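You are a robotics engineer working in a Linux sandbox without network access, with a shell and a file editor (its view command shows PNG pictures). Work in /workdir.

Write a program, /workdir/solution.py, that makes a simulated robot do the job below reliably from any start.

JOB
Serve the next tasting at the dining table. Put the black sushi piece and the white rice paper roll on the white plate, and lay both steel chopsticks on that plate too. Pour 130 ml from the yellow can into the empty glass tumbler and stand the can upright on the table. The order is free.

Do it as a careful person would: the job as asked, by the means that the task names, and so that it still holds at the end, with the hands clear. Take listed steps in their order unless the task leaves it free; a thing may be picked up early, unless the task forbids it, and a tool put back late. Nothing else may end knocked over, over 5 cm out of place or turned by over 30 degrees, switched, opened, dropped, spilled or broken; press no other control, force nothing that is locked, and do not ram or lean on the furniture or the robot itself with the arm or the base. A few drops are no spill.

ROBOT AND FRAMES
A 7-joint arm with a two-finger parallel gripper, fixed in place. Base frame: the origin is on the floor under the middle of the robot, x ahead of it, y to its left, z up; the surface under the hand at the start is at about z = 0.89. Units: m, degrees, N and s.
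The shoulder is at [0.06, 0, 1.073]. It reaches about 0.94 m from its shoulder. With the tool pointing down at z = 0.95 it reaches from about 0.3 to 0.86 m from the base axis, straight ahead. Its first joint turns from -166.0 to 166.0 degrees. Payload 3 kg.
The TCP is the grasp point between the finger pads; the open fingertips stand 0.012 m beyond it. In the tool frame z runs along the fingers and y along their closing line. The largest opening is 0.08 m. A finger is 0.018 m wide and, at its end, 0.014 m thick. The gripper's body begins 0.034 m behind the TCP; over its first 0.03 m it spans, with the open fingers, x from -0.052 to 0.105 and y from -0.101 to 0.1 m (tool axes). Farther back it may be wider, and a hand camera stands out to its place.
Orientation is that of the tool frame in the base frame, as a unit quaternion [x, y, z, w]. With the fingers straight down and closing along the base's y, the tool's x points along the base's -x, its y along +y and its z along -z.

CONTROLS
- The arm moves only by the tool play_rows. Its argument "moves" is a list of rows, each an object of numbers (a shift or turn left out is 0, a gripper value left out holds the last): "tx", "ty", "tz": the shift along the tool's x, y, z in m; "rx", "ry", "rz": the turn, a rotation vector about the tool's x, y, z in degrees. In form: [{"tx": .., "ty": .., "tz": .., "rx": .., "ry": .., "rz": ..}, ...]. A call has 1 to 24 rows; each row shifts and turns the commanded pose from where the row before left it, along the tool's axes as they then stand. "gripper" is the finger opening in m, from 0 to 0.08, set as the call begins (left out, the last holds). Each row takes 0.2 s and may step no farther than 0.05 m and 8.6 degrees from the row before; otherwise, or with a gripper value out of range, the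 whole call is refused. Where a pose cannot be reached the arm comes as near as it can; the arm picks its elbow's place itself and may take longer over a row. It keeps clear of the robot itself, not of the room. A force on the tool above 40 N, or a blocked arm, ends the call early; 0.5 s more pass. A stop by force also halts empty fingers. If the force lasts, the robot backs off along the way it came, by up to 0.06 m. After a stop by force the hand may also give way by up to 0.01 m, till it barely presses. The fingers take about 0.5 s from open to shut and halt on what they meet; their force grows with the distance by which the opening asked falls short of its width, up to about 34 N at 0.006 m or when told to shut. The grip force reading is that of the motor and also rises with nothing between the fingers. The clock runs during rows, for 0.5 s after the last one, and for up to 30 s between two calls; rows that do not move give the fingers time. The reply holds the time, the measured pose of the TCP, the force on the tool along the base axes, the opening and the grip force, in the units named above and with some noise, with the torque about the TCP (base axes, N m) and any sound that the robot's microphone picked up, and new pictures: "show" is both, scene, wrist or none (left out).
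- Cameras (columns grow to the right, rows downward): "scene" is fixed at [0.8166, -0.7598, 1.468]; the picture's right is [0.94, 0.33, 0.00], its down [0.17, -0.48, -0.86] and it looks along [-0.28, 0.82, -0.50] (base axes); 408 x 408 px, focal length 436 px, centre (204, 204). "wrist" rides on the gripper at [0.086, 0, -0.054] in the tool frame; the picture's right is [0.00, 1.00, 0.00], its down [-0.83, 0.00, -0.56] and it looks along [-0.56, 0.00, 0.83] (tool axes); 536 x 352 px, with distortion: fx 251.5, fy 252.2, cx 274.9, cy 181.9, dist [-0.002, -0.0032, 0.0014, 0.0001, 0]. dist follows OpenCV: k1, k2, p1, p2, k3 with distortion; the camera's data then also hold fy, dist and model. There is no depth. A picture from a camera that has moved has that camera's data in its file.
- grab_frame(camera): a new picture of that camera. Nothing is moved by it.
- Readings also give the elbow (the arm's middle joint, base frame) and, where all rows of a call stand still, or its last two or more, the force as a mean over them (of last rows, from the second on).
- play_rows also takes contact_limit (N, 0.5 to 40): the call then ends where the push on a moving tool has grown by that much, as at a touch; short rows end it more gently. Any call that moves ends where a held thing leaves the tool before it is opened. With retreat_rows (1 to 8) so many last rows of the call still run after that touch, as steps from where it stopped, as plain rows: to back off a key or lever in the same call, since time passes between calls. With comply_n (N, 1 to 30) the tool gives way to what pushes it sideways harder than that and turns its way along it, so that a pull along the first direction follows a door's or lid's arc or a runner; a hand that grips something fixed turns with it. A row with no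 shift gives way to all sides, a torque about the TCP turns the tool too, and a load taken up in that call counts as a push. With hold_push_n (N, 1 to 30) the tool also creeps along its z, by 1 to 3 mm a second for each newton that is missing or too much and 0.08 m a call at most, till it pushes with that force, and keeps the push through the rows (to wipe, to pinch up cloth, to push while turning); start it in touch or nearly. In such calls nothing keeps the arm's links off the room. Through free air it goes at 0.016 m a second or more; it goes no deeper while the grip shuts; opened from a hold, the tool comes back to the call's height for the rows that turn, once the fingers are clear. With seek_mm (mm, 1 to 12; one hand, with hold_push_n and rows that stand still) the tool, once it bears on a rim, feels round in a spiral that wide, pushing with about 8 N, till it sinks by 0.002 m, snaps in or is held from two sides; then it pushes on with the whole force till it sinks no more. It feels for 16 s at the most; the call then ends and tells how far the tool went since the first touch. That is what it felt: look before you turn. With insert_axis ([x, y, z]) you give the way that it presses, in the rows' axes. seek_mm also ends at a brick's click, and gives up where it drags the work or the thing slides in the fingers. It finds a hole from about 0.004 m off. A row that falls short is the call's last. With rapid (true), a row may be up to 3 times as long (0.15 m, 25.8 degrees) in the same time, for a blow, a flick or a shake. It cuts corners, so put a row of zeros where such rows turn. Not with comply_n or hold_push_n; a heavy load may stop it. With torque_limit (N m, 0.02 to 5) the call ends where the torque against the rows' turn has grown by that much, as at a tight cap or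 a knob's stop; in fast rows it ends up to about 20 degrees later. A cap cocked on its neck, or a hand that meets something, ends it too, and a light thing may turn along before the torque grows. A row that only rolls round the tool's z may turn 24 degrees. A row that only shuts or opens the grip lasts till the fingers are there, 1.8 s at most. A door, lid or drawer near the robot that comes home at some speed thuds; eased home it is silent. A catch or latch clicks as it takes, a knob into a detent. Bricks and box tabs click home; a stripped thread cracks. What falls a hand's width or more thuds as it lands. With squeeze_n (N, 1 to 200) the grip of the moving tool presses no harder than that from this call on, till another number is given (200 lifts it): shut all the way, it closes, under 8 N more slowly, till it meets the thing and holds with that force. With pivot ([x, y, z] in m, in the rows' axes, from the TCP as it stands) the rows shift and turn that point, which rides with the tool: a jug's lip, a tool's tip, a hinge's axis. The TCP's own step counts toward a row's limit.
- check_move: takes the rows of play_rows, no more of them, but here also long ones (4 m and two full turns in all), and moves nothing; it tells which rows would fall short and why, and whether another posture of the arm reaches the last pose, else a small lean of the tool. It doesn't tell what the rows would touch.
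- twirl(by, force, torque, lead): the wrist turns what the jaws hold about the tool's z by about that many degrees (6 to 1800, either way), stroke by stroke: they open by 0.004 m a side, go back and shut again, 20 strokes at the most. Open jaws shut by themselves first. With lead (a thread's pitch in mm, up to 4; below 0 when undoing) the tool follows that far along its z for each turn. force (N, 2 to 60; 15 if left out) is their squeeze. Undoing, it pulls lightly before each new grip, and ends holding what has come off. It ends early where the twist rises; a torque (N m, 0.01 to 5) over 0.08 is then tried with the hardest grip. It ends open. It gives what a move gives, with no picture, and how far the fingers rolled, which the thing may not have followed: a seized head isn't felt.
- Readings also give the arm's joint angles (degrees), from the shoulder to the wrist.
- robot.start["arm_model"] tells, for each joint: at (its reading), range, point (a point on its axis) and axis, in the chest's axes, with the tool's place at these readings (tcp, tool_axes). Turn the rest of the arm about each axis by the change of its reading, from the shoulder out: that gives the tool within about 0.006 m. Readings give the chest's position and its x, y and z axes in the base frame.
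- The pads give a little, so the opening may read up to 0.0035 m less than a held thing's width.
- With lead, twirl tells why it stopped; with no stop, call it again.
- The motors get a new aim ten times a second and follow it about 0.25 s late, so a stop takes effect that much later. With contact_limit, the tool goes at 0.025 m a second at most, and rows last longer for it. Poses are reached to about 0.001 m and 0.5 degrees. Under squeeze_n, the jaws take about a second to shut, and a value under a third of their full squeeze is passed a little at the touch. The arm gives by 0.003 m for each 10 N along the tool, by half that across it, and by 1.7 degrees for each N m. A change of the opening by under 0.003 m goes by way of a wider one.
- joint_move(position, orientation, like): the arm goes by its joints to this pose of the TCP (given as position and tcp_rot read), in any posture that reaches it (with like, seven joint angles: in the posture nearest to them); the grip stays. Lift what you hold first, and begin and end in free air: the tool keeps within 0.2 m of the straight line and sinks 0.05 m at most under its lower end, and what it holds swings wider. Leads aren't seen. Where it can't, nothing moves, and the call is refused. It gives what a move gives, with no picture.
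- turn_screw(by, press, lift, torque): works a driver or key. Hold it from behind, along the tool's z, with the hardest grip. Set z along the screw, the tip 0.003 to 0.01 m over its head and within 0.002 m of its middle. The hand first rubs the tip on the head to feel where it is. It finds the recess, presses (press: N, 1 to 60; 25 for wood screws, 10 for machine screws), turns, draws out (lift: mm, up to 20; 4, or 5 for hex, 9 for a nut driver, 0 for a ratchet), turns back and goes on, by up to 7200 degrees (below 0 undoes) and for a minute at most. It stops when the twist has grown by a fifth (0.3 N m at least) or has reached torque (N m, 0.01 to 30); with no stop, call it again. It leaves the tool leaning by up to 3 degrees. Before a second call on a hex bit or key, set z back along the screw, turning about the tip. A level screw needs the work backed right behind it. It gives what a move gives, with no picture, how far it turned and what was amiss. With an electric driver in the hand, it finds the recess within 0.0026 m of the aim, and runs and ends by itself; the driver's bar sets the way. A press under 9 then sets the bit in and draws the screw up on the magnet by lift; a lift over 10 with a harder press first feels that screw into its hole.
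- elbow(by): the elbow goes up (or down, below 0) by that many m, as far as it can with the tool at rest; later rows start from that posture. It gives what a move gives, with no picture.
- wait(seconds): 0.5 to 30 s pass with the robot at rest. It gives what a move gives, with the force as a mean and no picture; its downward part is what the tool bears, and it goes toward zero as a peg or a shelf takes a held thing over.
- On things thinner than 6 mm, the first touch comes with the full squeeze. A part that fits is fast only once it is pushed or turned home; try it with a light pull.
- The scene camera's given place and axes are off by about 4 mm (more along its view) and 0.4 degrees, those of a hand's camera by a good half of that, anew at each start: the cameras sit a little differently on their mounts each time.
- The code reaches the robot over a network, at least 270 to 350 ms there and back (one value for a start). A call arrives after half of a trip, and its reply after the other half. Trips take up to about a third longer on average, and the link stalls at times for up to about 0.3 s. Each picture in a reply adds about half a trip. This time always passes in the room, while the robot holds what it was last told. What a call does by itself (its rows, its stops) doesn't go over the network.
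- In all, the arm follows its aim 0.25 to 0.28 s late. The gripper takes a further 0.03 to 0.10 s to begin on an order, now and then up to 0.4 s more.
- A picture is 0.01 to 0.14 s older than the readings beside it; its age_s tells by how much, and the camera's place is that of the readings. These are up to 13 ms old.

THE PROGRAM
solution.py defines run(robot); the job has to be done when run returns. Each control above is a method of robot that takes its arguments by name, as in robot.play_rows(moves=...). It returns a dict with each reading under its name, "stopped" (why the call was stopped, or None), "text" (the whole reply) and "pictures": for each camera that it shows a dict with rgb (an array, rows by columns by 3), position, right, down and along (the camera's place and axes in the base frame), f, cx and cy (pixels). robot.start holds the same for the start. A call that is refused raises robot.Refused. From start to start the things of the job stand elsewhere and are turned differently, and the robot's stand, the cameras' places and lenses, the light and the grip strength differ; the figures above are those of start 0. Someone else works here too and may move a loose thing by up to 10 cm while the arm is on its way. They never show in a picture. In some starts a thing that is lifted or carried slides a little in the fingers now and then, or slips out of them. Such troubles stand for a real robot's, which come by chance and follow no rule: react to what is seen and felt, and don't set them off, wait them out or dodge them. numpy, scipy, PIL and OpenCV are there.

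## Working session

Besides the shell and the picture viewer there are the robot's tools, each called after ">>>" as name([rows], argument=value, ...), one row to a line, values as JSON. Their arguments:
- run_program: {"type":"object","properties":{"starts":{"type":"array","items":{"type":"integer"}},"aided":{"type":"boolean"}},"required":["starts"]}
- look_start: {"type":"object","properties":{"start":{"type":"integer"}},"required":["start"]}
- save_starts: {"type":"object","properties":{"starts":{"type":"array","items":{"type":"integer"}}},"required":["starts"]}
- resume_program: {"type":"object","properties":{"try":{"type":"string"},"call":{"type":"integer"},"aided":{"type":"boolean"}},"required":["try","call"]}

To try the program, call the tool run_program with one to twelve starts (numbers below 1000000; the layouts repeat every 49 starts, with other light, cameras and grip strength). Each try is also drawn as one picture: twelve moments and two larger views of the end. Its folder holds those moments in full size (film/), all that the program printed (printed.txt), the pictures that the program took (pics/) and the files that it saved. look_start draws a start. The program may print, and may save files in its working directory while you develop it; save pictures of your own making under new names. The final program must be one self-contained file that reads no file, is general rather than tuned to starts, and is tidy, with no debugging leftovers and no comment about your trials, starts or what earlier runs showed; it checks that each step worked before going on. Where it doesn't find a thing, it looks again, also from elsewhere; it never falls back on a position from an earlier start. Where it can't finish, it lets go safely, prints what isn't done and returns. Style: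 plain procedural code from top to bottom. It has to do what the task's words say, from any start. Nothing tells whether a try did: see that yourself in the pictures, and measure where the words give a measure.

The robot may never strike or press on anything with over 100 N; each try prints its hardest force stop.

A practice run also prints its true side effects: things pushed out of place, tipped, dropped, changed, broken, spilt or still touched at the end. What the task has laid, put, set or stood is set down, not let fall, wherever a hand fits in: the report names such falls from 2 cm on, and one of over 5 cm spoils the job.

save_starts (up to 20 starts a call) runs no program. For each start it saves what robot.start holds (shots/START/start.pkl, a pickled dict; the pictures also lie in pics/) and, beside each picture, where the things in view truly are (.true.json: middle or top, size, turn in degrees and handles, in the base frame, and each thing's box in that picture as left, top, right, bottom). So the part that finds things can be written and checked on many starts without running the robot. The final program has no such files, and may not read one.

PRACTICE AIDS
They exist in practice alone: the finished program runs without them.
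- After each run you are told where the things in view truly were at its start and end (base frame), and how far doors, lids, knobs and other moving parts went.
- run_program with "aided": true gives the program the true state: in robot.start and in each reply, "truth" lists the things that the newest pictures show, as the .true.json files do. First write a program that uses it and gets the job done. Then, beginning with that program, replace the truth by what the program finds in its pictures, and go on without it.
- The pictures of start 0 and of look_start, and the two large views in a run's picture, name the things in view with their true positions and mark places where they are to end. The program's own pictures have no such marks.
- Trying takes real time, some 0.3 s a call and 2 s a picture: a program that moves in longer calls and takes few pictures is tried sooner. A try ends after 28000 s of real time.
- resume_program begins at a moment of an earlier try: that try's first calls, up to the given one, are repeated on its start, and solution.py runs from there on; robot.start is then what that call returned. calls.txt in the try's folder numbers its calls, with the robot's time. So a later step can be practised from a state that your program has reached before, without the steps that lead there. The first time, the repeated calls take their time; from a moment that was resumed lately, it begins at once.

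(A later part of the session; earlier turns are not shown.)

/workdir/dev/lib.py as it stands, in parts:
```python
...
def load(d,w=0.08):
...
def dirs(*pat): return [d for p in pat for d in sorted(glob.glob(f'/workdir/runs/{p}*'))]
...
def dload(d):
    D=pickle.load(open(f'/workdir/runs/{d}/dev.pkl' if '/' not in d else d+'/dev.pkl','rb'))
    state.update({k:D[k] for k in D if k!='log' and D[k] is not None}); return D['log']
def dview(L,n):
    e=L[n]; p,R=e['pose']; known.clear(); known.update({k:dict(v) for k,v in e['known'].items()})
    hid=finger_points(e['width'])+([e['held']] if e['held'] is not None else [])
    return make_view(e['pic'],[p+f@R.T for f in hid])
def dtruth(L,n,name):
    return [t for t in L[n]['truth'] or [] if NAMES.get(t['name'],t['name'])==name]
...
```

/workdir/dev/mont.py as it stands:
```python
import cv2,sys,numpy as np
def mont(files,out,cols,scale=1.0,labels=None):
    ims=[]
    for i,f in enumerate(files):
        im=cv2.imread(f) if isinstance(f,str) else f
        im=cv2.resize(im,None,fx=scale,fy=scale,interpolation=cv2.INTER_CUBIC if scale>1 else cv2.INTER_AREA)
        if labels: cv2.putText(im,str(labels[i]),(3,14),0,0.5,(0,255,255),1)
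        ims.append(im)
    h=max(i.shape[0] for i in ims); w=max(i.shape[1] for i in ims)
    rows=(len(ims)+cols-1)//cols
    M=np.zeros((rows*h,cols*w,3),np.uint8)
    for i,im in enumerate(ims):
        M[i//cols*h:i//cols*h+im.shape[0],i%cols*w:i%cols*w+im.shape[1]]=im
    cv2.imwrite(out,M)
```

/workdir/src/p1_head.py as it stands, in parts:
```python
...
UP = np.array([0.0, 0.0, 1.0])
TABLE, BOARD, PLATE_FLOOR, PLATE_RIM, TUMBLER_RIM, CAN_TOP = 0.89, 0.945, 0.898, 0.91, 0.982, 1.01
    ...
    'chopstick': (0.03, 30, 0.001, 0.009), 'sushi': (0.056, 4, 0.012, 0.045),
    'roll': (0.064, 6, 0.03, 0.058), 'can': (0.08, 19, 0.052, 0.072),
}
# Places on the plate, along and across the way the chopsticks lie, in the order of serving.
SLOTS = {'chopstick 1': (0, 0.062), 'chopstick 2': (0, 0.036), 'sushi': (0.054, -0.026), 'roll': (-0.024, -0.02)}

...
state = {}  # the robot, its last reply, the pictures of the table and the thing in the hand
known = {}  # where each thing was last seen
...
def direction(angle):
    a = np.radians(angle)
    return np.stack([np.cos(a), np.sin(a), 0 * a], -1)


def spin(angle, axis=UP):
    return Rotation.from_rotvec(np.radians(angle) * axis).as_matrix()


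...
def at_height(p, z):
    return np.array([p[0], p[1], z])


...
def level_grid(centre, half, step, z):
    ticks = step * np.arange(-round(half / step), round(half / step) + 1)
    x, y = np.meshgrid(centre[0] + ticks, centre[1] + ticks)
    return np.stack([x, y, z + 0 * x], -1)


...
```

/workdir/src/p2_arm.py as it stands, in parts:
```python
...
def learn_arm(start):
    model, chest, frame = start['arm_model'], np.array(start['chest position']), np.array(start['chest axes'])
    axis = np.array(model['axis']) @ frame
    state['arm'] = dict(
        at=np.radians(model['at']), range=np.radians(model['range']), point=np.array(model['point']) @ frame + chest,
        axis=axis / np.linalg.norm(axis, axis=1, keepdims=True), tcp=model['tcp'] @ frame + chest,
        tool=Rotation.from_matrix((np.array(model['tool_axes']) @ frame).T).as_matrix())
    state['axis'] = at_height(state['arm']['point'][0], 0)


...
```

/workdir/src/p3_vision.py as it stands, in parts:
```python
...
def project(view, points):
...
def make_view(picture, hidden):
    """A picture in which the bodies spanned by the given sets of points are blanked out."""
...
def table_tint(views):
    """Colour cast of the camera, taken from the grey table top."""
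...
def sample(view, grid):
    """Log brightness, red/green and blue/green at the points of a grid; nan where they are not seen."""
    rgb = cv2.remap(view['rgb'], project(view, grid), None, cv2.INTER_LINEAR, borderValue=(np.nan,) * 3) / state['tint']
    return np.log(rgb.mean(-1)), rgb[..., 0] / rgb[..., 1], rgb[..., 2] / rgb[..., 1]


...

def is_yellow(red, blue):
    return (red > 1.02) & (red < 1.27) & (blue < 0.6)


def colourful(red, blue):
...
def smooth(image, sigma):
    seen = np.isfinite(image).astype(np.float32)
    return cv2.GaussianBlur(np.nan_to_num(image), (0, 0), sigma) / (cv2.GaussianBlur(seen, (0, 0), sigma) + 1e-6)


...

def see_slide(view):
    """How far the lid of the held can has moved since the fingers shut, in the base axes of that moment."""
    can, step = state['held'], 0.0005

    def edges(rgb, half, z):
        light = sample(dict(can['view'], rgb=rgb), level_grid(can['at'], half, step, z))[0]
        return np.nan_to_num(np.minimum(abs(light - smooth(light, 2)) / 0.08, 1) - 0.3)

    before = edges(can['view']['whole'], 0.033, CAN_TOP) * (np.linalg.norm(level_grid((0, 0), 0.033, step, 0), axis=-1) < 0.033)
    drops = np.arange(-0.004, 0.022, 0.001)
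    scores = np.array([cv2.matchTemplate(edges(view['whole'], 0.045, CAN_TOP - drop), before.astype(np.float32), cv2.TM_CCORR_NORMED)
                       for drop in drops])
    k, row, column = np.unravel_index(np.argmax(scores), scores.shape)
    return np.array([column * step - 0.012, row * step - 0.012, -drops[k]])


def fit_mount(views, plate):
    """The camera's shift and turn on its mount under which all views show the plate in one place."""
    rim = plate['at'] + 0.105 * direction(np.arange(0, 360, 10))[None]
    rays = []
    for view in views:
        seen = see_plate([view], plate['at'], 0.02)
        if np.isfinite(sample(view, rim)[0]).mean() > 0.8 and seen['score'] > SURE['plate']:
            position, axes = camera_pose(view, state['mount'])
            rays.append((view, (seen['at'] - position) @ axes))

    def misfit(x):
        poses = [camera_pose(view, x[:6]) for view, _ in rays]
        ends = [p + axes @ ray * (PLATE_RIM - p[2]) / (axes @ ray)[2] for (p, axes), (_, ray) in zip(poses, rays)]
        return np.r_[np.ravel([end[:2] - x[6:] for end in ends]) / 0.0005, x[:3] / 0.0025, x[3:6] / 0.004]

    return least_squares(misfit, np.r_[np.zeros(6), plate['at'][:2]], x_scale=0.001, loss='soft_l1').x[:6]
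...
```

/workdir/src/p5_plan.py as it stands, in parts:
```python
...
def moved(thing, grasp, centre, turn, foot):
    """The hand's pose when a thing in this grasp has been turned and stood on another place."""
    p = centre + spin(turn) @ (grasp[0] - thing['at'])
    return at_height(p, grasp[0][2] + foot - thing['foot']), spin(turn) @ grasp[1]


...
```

View /workdir/dev/m1.png

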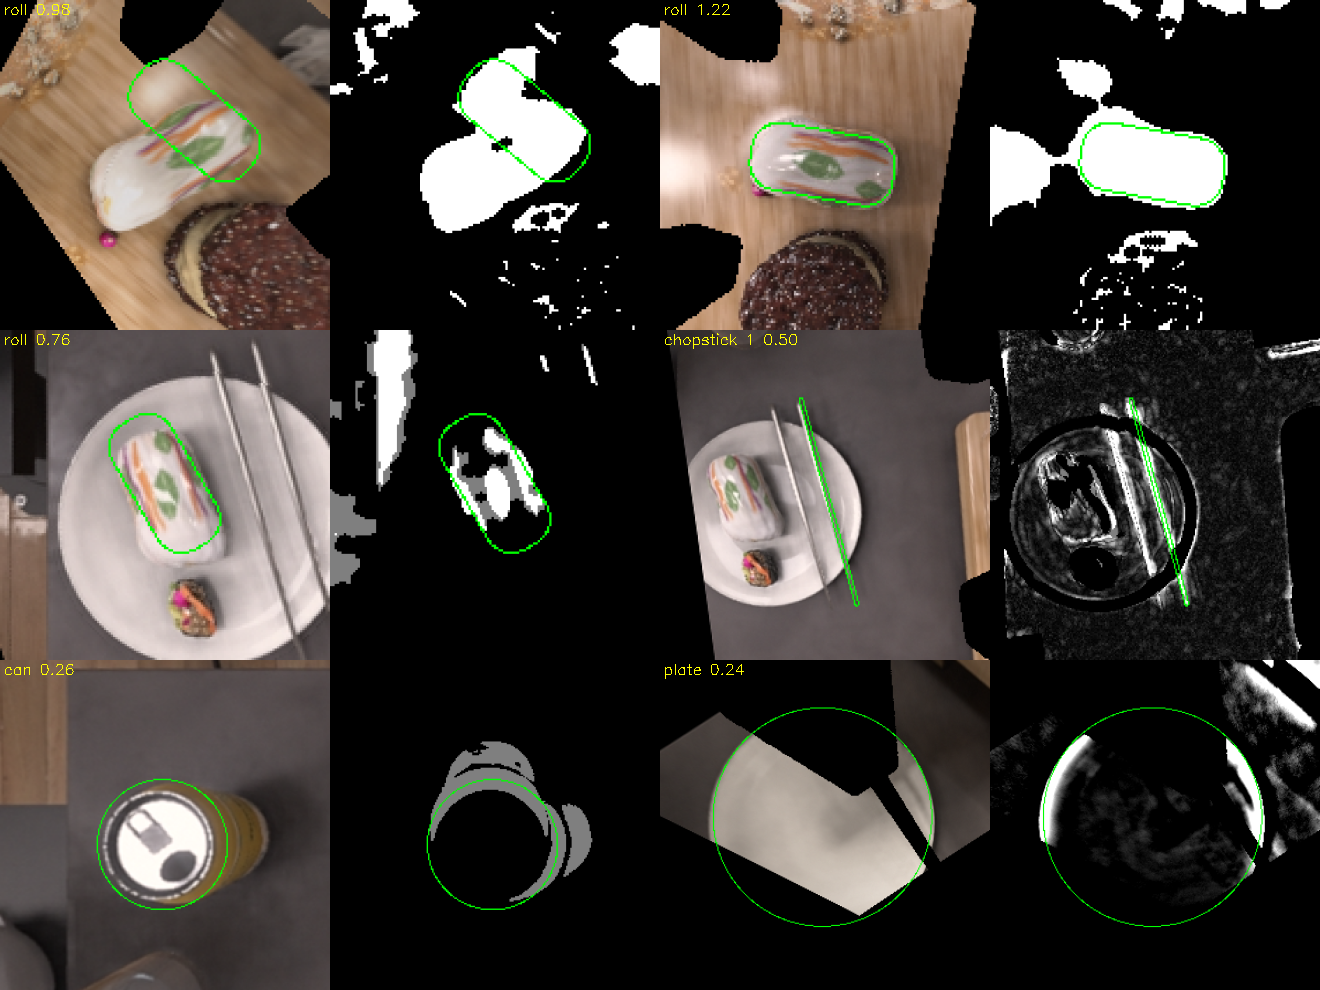

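```bash
cd /workdir; cat dev/t_slide.py; grep -n "squeeze\|sq=\|sq =" runs/007_start0/solution.py runs/006_start0/solution.py | cut -c1-220 | head; ls -d runs/007* runs/006*; grep -h "shut" runs/007*/log.txt | cut -c1-200; cat > dev/t_b.py <<'E'
exec(open('/workdir/dev/lib.py').read())
for d,ns in [('012_start2',[49,50,52,60,61,63]),('012_start0',[66,67,69])]:
    L=dload(d)
    for n in ns:
        t=dtruth(L,n,'can'); p,R=L[n]['pose']
        print(d,n,t and ((np.array(t[0]['centre'])-p)@R,t[0]['tilt'],t[0]['yaw']), L[n]['width'])
E
python dev/t_b.py
```

```text
exec(open('/workdir/dev/lib.py').read())
for d in dirs('007'):
    L=pickle.load(open(d+'/log.pkl','rb')); state['mount']=np.zeros(6); state['tint']=np.ones(3,np.float32)
    can=lambda l:[t for t in l[3] if 'can' in t['name']][0]
    ref=L[2]; R0=ref[2][1]; state['held']=dict(view=make_view(ref[1],[]),at=np.array(can(ref)['centre']))
    c0=R0.T@(np.array(can(ref)['centre'])-ref[2][0]); out=d[-7:]
    for i in(3,4,6,13):
        c=L[i][2][1].T@(np.array(can(L[i])['centre'])-L[i][2][0])
        out+=f" | {(see_slide(make_view(L[i][1],[]))*1000).round()} {(R0@(c-c0)*1000).round()}"
    print(out)
runs/006_start0/solution.py:135:        z,w,sq=(0.903,0.03,200) if stick else (0.962,0.05,4) if 'sushi' in name else (0.97,0.062,6)
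runs/006_start0/solution.py:146:        r=call('play_rows',moves=[{}],gripper=0.0,squeeze_n=sq); say('shut',rd(r)); g=pose()[0]
runs/006_start0/solution.py:153:        r=call('play_rows',moves=[{}],gripper=min(0.08,r['gripper_width']+0.011),squeeze_n=200); say('open',rd(r))
runs/006_start0
runs/006_start11
runs/006_start2
runs/006_start3
runs/006_start4
runs/006_start5
runs/006_start6
runs/006_start9
runs/007_start2
runs/007_start21
runs/007_start26
runs/007_start32
runs/007_start4
runs/007_start7
012_start2 49 (array([-0.0242, -0.0002,  0.0299]), 0, -163.0) 0.0644
012_start2 50 (array([-0.0246,  0.0001,  0.0309]), 0, 118.0) 0.0644
012_start2 52 (array([-0.0135, -0.0011,  0.0379]), 34, 128.0) 0.0635
012_start2 60 (array([-0.0241,  0.0002,  0.0302]), 0, 126.0) 0.0636
012_start2 61 (array([-0.0242, -0.0001,  0.0306]), 0, 121.0) 0.0636
012_start2 63 (array([-0.0221, -0.0008,  0.032 ]), 44, 126.0) 0.0633
012_start0 66 (array([-0.0239, -0.0004,  0.0295]), 0, -130.0) 0.0633
012_start0 67 (array([-0.0233, -0.0005,  0.0294]), 0, -171.0) 0.0633
012_start0 69 (array([-0.0214,  0.0002,  0.0311]), 44, -168.0) 0.0633grep: runs/007_start0/solution.py: No such file or directory
```

```bash
cd /workdir; ls runs/007_start2; grep -n "sq\b\|squeeze\|gripper=" runs/007_start2/solution.py | cut -c1-220; for s in 2 21 26 32 4 7; do echo == $s; grep -i "shut\|grip\|squeeze" runs/007_start$s/{log,printed}.txt | cut -c1-220 | head -4; done; sed -n 1,40p runs/007_start21/log.txt | cut -c1-200
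```

```text
calls.txt
film
film.png
log.pkl
log.txt
pics
printed.txt
solution.py
133:    r=call('play_rows',moves=[{}],gripper=0.0); say(r['gripper_width'],r['finger_force']); snap('shut')
152:    call('play_rows',moves=[{}],gripper=0.08); go(g-0.08*R[:,2],R)
== 2
== 21
== 26
== 32
== 4
== 7
opening off by -124.08989063851402
jm [   9.8549   10.4018   -4.6889  115.4091  -56.1137   22.0909 -105.4193] [55.0909] [6.5, 10.3, -1.1, 115.4, -57.4, 22.7, -104.7] [-0.0006  0.0002 -0.0001]
[0.801 0.04  0.95 ] ([(array([-0.0448, -0.0004,  0.1412]), 0)], [[0.291, 0.046, 0.936]])
[0.7973 0.0415 0.988 ] [0.7977, 0.0414, 0.9882]
0.0637 24.2
lift ([(array([-0.0244, -0.0004,  0.0295]), 0)], [[0.291, 0.046, 0.936]])
[24.7, -25.4, 14.7, 140.5, -8.4, 106.6, -19.8] ([(array([-0.0244, -0.0004,  0.0292]), 0)], [[0.291, 0.046, 0.936]])
w0 -2.46
58 [ 9.1743 15.2905] ([(array([-0.0234,  0.0004,  0.0314]), 55)], [[0.291, 0.046, 0.936]]) [23.1, -33.7, -14.9, 154.9, 12.1, 89.1, -62.9] 0.0633
70 [12.2324 10.1937] ([(array([-0.0229,  0.0001,  0.0312]), 67)], [[0.291, 0.046, 0.936]]) [23.3, -31.4, -21.5, 155.6, 16.8, 89.4, -73.0] 0.0633
76 [ 5.0968 11.213 ] ([(array([-0.0236, -0.0006,  0.0317]), 73)], [[0.291, 0.046, 0.936]]) [23.5, -30.1, -24.9, 155.5, 19.2, 90.5, -78.1] 0.0633
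80 [36.6972  6.1162] ([(array([-0.0225, -0.0007,  0.0311]), 77)], [[0.291, 0.046, 0.936]]) [23.7, -28.8, -27.1, 155.3, 20.6, 91.5, -81.5] 0.0633
84 [ 7.1356 13.2518] ([(array([-0.0224,  0.0002,  0.0315]), 81)], [[0.291, 0.046, 0.936]]) [24.1, -27.3, -29.1, 155.0, 22.1, 92.6, -84.8] 0.0633
back 5.096839959225263 ([(array([-0.0228, -0.    ,  0.0315]), 4)], [[0.291, 0.046, 0.936]])
STOP play_rows stopped in row 9: the force on the tool changed by as much as was asked; the commanded pose now lies on the row's line, as far along as the tool got
[0.7973 0.0415 0.988 ] [0.7977, 0.0402, 0.99]
jm [ 29.8327 -37.2123   4.6281 147.454  -17.6801  96.9601 -36.2867] [26.546] [29.2, -37.3, 5.3, 147.5, -17.5, 96.9, -36.4] [-0.0003  0.0001  0.0003]
```

```bash
cd /workdir; grep -h "^0.06" runs/007_start{2,21,26,32,4,7}/log.txt; cat > dev/t_hold.py <<'E'
exec(open('/workdir/dev/lib.py').read())
def see_hold(view):
    can, step = state['held'], 0.0005
    hinge = can['grasp'][1][:, 1]
    def edges(rgb, half, turn, drop):
        grid = level_grid((0, 0), half, step, -drop) @ turn.T + at_height(can['at'], CAN_TOP)
        light = sample(dict(can['view'], rgb=rgb), grid)[0]
        return np.nan_to_num(np.minimum(abs(light - smooth(light, 2)) / 0.08, 1) - 0.3)
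    lid = np.linalg.norm(level_grid((0, 0), 0.029, step, 0), axis=-1) < 0.029
    before = (edges(can['view']['whole'], 0.029, np.eye(3), 0) * lid).astype(np.float32)
    best = (-1,)
    for pivot, drop in itertools.product(np.arange(-15, 46, 3), np.arange(-0.004, 0.021, 0.002)):
        scores = cv2.matchTemplate(edges(view['whole'], 0.045, spin(pivot, hinge), drop), before, cv2.TM_CCORR_NORMED)
        row, column = np.unravel_index(np.argmax(scores), scores.shape)
        best = max(best, (scores.max(), pivot, column * step - 0.016, row * step - 0.016, -drop))
    turn = spin(best[1], hinge)
    return best[0], best[1], turn @ best[2:]
def rep(tag,view,c0,c,R0,tilt=''):
    t0=time.time(); sc,piv,sh=see_hold(view); turn=spin(piv,R0[:,1]); centre=sh+(turn-np.eye(3))@(-0.06*UP)
    print(tag,'sc %.2f piv %.0f'%(sc,piv),'lid',(sh@R0*1000).round(),'centre',(centre@R0*1000).round(),'true',((c-c0)*1000).round(),tilt,'%.1fs'%(time.time()-t0))
for d,n0,ns in [('012_start2',49,[50,52]),('012_start2',60,[61,63]),('012_start0',66,[67,69])]:
    L=dload(d); v=dview(L,n0); state['held']=dict(known['can'],view=v,grasp=L[n0]['pose'])
    cc=lambda n:(np.array(dtruth(L,n,'can')[0]['centre'])-L[n]['pose'][0])@L[n]['pose'][1]
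    for n in ns: rep(f'{d} {n}',dview(L,n),cc(n0),cc(n),L[n0]['pose'][1],dtruth(L,n,'can')[0]['tilt'])
for d in dirs('007'):
    L=pickle.load(open(d+'/log.pkl','rb')); state['mount']=np.zeros(6); state['tint']=np.ones(3,np.float32)
    can=lambda l:[t for t in l[3] if 'can' in t['name']][0]
    ref=L[2]; R0=ref[2][1]; state['held']=dict(view=make_view(ref[1],[]),at=np.array(can(ref)['centre']),grasp=ref[2])
    cc=lambda i:L[i][2][1].T@(np.array(can(L[i])['centre'])-L[i][2][0])
    for i in(4,6,13): rep(f'{d[-7:]} {i} {L[i][0]}',make_view(L[i][1],[]),cc(2),cc(i),R0,can(L[i])['tilt'])
E
python dev/t_hold.py
```

```text
0.0649 21.0
0.0637 24.2
0.0606 33.1
0.0619 36.8
012_start2 50 sc 0.68 piv 0 lid [0. 0. 0.] centre [0. 0. 0.] true [-0.  0.  1.] 0 3.6s
012_start2 52 sc 0.51 piv 30 lid [-7.  0. -6.] centre [20.  0. 10.] true [11. -1.  8.] 34 3.7s
012_start2 61 sc 0.82 piv 0 lid [0. 0. 0.] centre [0. 0. 0.] true [-0. -0.  0.] 0 3.5s
012_start2 63 sc 0.65 piv 6 lid [-2.  0. -2.] centre [3. 0. 3.] true [ 2. -1.  2.] 44 3.5s
012_start0 67 sc 0.72 piv 0 lid [0. 0. 0.] centre [0. 0. 0.] true [ 1. -0. -0.] 0 3.9s
012_start0 69 sc 0.70 piv 6 lid [-2.  0. -1.] centre [3. 0. 3.] true [3. 1. 2.] 44 3.6s
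_start2 4 t0 sc 0.68 piv 0 lid [0. 0. 0.] centre [0. 0. 0.] true [-0.  0.  0.] 0 3.8s
_start2 6 t45 sc 0.60 piv 0 lid [0. 0. 0.] centre [0. 0. 0.] true [ 1. -1. -0.] 45 4.2s
_start2 13 end sc 0.68 piv 0 lid [0. 0. 0.] centre [0. 0. 0.] true [ 1. -0. -0.] 0 3.6s
start21 4 t0 sc 0.66 piv 0 lid [0. 0. 0.] centre [0. 0. 0.] true [ 0. -1. -1.] 0 3.2s
start21 6 t45 sc 0.64 piv 9 lid [-1. -0. -1.] centre [ 6. -0.  5.] true [ 2. -0.  2.] 43 3.6s
start21 13 end sc 0.65 piv 9 lid [-1. -0. -1.] centre [ 6. -0.  5.] true [ 2. -0.  2.] 4 3.3s
start26 4 t0 sc 0.62 piv 3 lid [0. 0. 0.] centre [2. 0. 2.] true [ 1.  0. -0.] 0 3.2s
start26 6 t45 sc 0.66 piv 0 lid [0. 0. 0.] centre [0. 0. 0.] true [ 0. -0. -0.] 45 3.2s
start26 13 end sc 0.61 piv 6 lid [-0.  0. -0.] centre [4. 0. 4.] true [ 0. -0. -0.] 0 3.1s
start32 4 t0 sc 0.56 piv 21 lid [-13.   0.   1.] centre [ 5.  0. 13.] true [-9. -1.  5.] 9 3.2s
start32 6 t45 sc 0.53 piv 30 lid [-10.   1.  -1.] centre [16.  1. 15.] true [-8. -1.  5.] 39 3.4s
start32 13 end sc 0.55 piv 21 lid [-13.   0.   1.] centre [ 5.  0. 13.] true [-8. -1.  6.] 9 3.1s
_start4 4 t0 sc 0.69 piv 0 lid [0. 0. 0.] centre [0. 0. 0.] true [ 0. -0. -0.] 1 3.6s
_start4 6 t45 sc 0.63 piv 0 lid [0. 0. 0.] centre [0. 0. 0.] true [-0.  0. -0.] 45 3.4s
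_start4 13 end sc 0.68 piv 0 lid [0. 0. 0.] centre [0. 0. 0.] true [ 1. -1.  1.] 1 3.3s
_start7 4 t0 sc 0.62 piv -3 lid [-4. -0.  5.] centre [-6. -0.  2.] true [-4.  0.  4.] 1 3.0s
_start7 6 t45 sc 0.56 piv 3 lid [-3. -0.  3.] centre [-0. -0.  5.] true [-4. -0.  3.] 45 3.0s
_start7 13 end sc 0.62 piv 6 lid [-7. -0.  7.] centre [-2. -0. 11.] true [-7. -0.  7.] 1 3.3s
```

```bash
cd /workdir; cat > dev/t_y.py <<'E'
exec(open('/workdir/dev/lib.py').read())
import matplotlib; 
E
python -c "import matplotlib" 2>&1 | tail -1; cat > dev/t_y.py <<'E'
exec(open('/workdir/dev/lib.py').read())
H=np.zeros((300,300,3),np.float32)
def add(ch,r,b):
    ok=np.isfinite(r)&(r>0.8)&(r<1.8)&(b>0.1)&(b<1.1)
    np.add.at(H[...,ch],(((1.1-b[ok])*299).astype(int),((r[ok]-.8)*299).astype(int)),1)
for d in dirs('008','005'):
    sv,V,T=load(d); c=T['can'][0]['at']
    for t,v in V:
        if t=='can':
            az=np.degrees(np.arctan2(*(np.array(v['position'])-c)[1::-1]))
            g=at_height(c,0)+0.032*direction(az+np.arange(-50,50,2.))[None]+np.arange(.93,.995,.001)[:,None,None]*UP
            l,r,b=sample(v,g); add(1,r.ravel(),b.ravel())
    for v in sv:
        rgb=v['rgb'][::3,::3]/state['tint']; add(2,(rgb[...,0]/rgb[...,1]).ravel(),(rgb[...,2]/rgb[...,1]).ravel())
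im=(np.log1p(H)/np.log1p(H).max((0,1),keepdims=True).clip(1e-6)*255).astype(np.uint8); im=cv2.resize(im,None,fx=2,fy=2)
for r in np.arange(.8,1.8,.1): cv2.putText(im,'%.1f'%r,(int((r-.8)*598),595),0,.4,(255,255,255))
for b in np.arange(.2,1.1,.1): cv2.putText(im,'%.1f'%b,(0,int((1.1-b)*598)),0,.4,(255,255,255))
cv2.rectangle(im,(int(.22*598),int(.5*598)),(int(.47*598),599),(255,255,255),1)
cv2.imwrite('/workdir/dev/m1.png',im)
E
python dev/t_y.py
```

```text
ModuleNotFoundError: No module named 'matplotlib'
```

View /workdir/dev/m1.png

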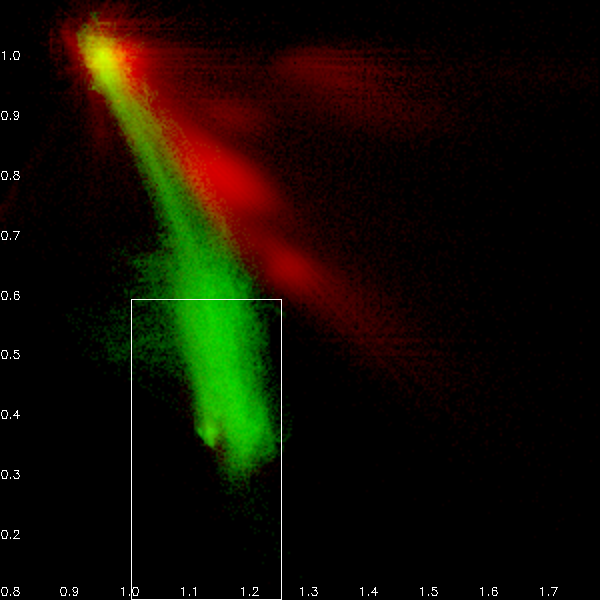

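```bash
cd /workdir; cat > dev/ed.py <<'E'
import re
def sub(f,old,new,n=1):
    f='/workdir/'+f; s=open(f).read(); assert s.count(old)>=1,(f,old); assert n!=1 or s.count(old)==1,('many',f,old); open(f,'w').write(s.replace(old,new))
def func(f,name,new):
    f='/workdir/'+f; s=open(f).read(); m=re.search(r'^def '+name+r'\(.*?(?=\n\n\n|\Z)',s,re.S|re.M); assert m,name
    end='\n' if m.end()==len(s) else ''
    open(f,'w').write(s[:m.start()]+new.strip('\n')+end+s[m.end():])
E
python - <<'E'
exec(open('/workdir/dev/ed.py').read())
sub('src/p1_head.py',"SLOTS = {'chopstick 1': (0, 0.062), 'chopstick 2': (0, 0.036), 'sushi': (0.054, -0.026), 'roll': (-0.024, -0.02)}","SLOTS = {'chopstick 1': (0, 0.057), 'chopstick 2': (0, 0.032), 'sushi': (0.05, -0.022), 'roll': (-0.027, -0.023)}")
sub('src/p1_head.py',"'can': (0.08, 19,","'can': (0.08, 24,")
func('src/p3_vision.py','is_yellow','''
def is_yellow(red, blue):
    return (blue < 0.72) & (red > 1.02) & (red - 1 < 0.56 * (1 - blue))
''')
func('src/p3_vision.py','see_slide','''
def see_slide(view):
    """By what angle the held can has swung between the fingers since they shut, and how far its lid has moved."""
    can, step = state['held'], 0.0006
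    first, lid, hinge = can['view'], at_height(can['at'], CAN_TOP), can['first grasp'][1][:, 1]
    far_wall = 0.033 * np.cross(UP, hinge) - np.outer([0.012, 0.11], UP)

    def edges(rgb, half, turn, drop):
        light = sample(dict(first, rgb=rgb), lid + level_grid((0, 0), half, step, -drop) @ turn.T)[0]
        return np.nan_to_num(np.minimum(abs(light - smooth(light, 1.7)) / 0.08, 1) - 0.3)

    def yellow_below(rgb):
        """For each row of a picture, by how much yellow prevails from there down in the middle columns."""
        rgb = rgb[:, round(first['cx']) - 20:round(first['cx']) + 20] / state['tint']
        return np.cumsum(is_yellow(rgb[..., 0] / rgb[..., 1], rgb[..., 2] / rgb[..., 1]).mean(1)[::-1] - 0.4)[::-1]

    disc = np.linalg.norm(level_grid((0, 0), 0.029, step, 0), axis=-1) < 0.029
    before, yellow = edges(first['whole'], 0.029, np.eye(3), 0) * disc, yellow_below(view['whole'])
    rows = np.arange(len(yellow))
    top = project(first, lid + far_wall)[:, 1].min()
    misplaced = np.argmax(np.where(abs(rows - top) < 12, yellow_below(first['whole']), -np.inf)) - top
    fits = []
    for swing, drop in itertools.product(np.arange(-12, 35, 2), np.arange(-0.004, 0.021, 0.002)):
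        turn = spin(swing, hinge)
        scores = cv2.matchTemplate(edges(view['whole'], 0.029 + 30 * step, turn, drop), before, cv2.TM_CCORR_NORMED)
        row, column = np.unravel_index(np.argmax(scores), scores.shape)
        slide = turn @ [(column - 30) * step, (row - 30) * step, -drop]
        top = project(first, lid + slide + far_wall @ turn.T)[:, 1].min() + misplaced
        fits.append((scores.max() + 0.01 * np.interp(top, rows, yellow), swing, slide))
    return max(fits, key=lambda fit: fit[0])[1:]
''')
E
python - <<'E'
s=open('/workdir/dev/t_hold.py').read()
i=s.index('def see_hold'); j=s.index('def rep')
s=s[:i]+s[j:]
s=s.replace("sc,piv,sh=see_hold(view)","sc=0; piv,sh=see_slide(view)").replace("grasp=L[n0]['pose'])","**{'first grasp':L[n0]['pose']})").replace("grasp=ref[2])","**{'first grasp':ref[2]})").replace("state['tint']=np.ones(3,np.float32)","state['tint']=table_tint([make_view(l[1],[]) for l in L if 'dist' in l[1]])")
open('/workdir/dev/t_hold.py','w').write(s)
E
python dev/t_hold.py
```

```text
012_start2 50 sc 0.00 piv 0 lid [0. 0. 0.] centre [0. 0. 0.] true [-0.  0.  1.] 0 3.0s
012_start2 52 sc 0.00 piv 22 lid [-8.  0. -6.] centre [11.  0.  7.] true [11. -1.  8.] 34 3.1s
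012_start2 61 sc 0.00 piv 0 lid [0. 0. 0.] centre [0. 0. 0.] true [-0. -0.  0.] 0 3.1s
012_start2 63 sc 0.00 piv 6 lid [-2.  0. -2.] centre [3. 0. 3.] true [ 2. -1.  2.] 44 3.2s
012_start0 67 sc 0.00 piv 0 lid [0. 0. 0.] centre [0. 0. 0.] true [ 1. -0. -0.] 0 3.2s
012_start0 69 sc 0.00 piv 4 lid [-1.  0. -1.] centre [2. 0. 2.] true [3. 1. 2.] 44 3.3s
_start2 4 t0 sc 0.00 piv 0 lid [0. 0. 0.] centre [0. 0. 0.] true [-0.  0.  0.] 0 3.4s
_start2 6 t45 sc 0.00 piv 0 lid [0. 0. 0.] centre [0. 0. 0.] true [ 1. -1. -0.] 45 3.5s
_start2 13 end sc 0.00 piv 0 lid [0. 0. 0.] centre [0. 0. 0.] true [ 1. -0. -0.] 0 3.9s
start21 4 t0 sc 0.00 piv 0 lid [0. 0. 0.] centre [0. 0. 0.] true [ 0. -1. -1.] 0 3.7s
start21 6 t45 sc 0.00 piv 2 lid [-2.  0.  1.] centre [-1.  0.  2.] true [ 2. -0.  2.] 43 3.4s
start21 13 end sc 0.00 piv 8 lid [-1. -0. -1.] centre [ 5. -0.  5.] true [ 2. -0.  2.] 4 3.0s
start26 4 t0 sc 0.00 piv 0 lid [0. 0. 0.] centre [0. 0. 0.] true [ 1.  0. -0.] 0 3.5s
start26 6 t45 sc 0.00 piv 0 lid [0. 0. 0.] centre [0. 0. 0.] true [ 0. -0. -0.] 45 3.6s
start26 13 end sc 0.00 piv 0 lid [0. 0. 0.] centre [0. 0. 0.] true [ 0. -0. -0.] 0 3.4s
start32 4 t0 sc 0.00 piv 8 lid [-17.   0.   2.] centre [-11.   0.   8.] true [-9. -1.  5.] 9 3.3s
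start32 6 t45 sc 0.00 piv 8 lid [-17.   0.   2.] centre [-11.   0.   8.] true [-8. -1.  5.] 39 3.2s
start32 13 end sc 0.00 piv 8 lid [-17.   0.   2.] centre [-11.   0.   8.] true [-8. -1.  6.] 9 3.4s
_start4 4 t0 sc 0.00 piv 0 lid [0. 0. 0.] centre [0. 0. 0.] true [ 0. -0. -0.] 1 3.3s
_start4 6 t45 sc 0.00 piv 0 lid [0. 0. 0.] centre [0. 0. 0.] true [-0.  0. -0.] 45 3.6s
_start4 13 end sc 0.00 piv 0 lid [0. 0. 0.] centre [0. 0. 0.] true [ 1. -1.  1.] 1 4.2s
_start7 4 t0 sc 0.00 piv 2 lid [-4. -0.  4.] centre [-3. -0.  6.] true [-4.  0.  4.] 1 3.8s
_start7 6 t45 sc 0.00 piv 2 lid [-3. -0.  3.] centre [-1. -0.  4.] true [-4. -0.  3.] 45 3.5s
_start7 13 end sc 0.00 piv 2 lid [-7. -0.  7.] centre [-5. -0.  9.] true [-7. -0.  7.] 1 4.1s
```

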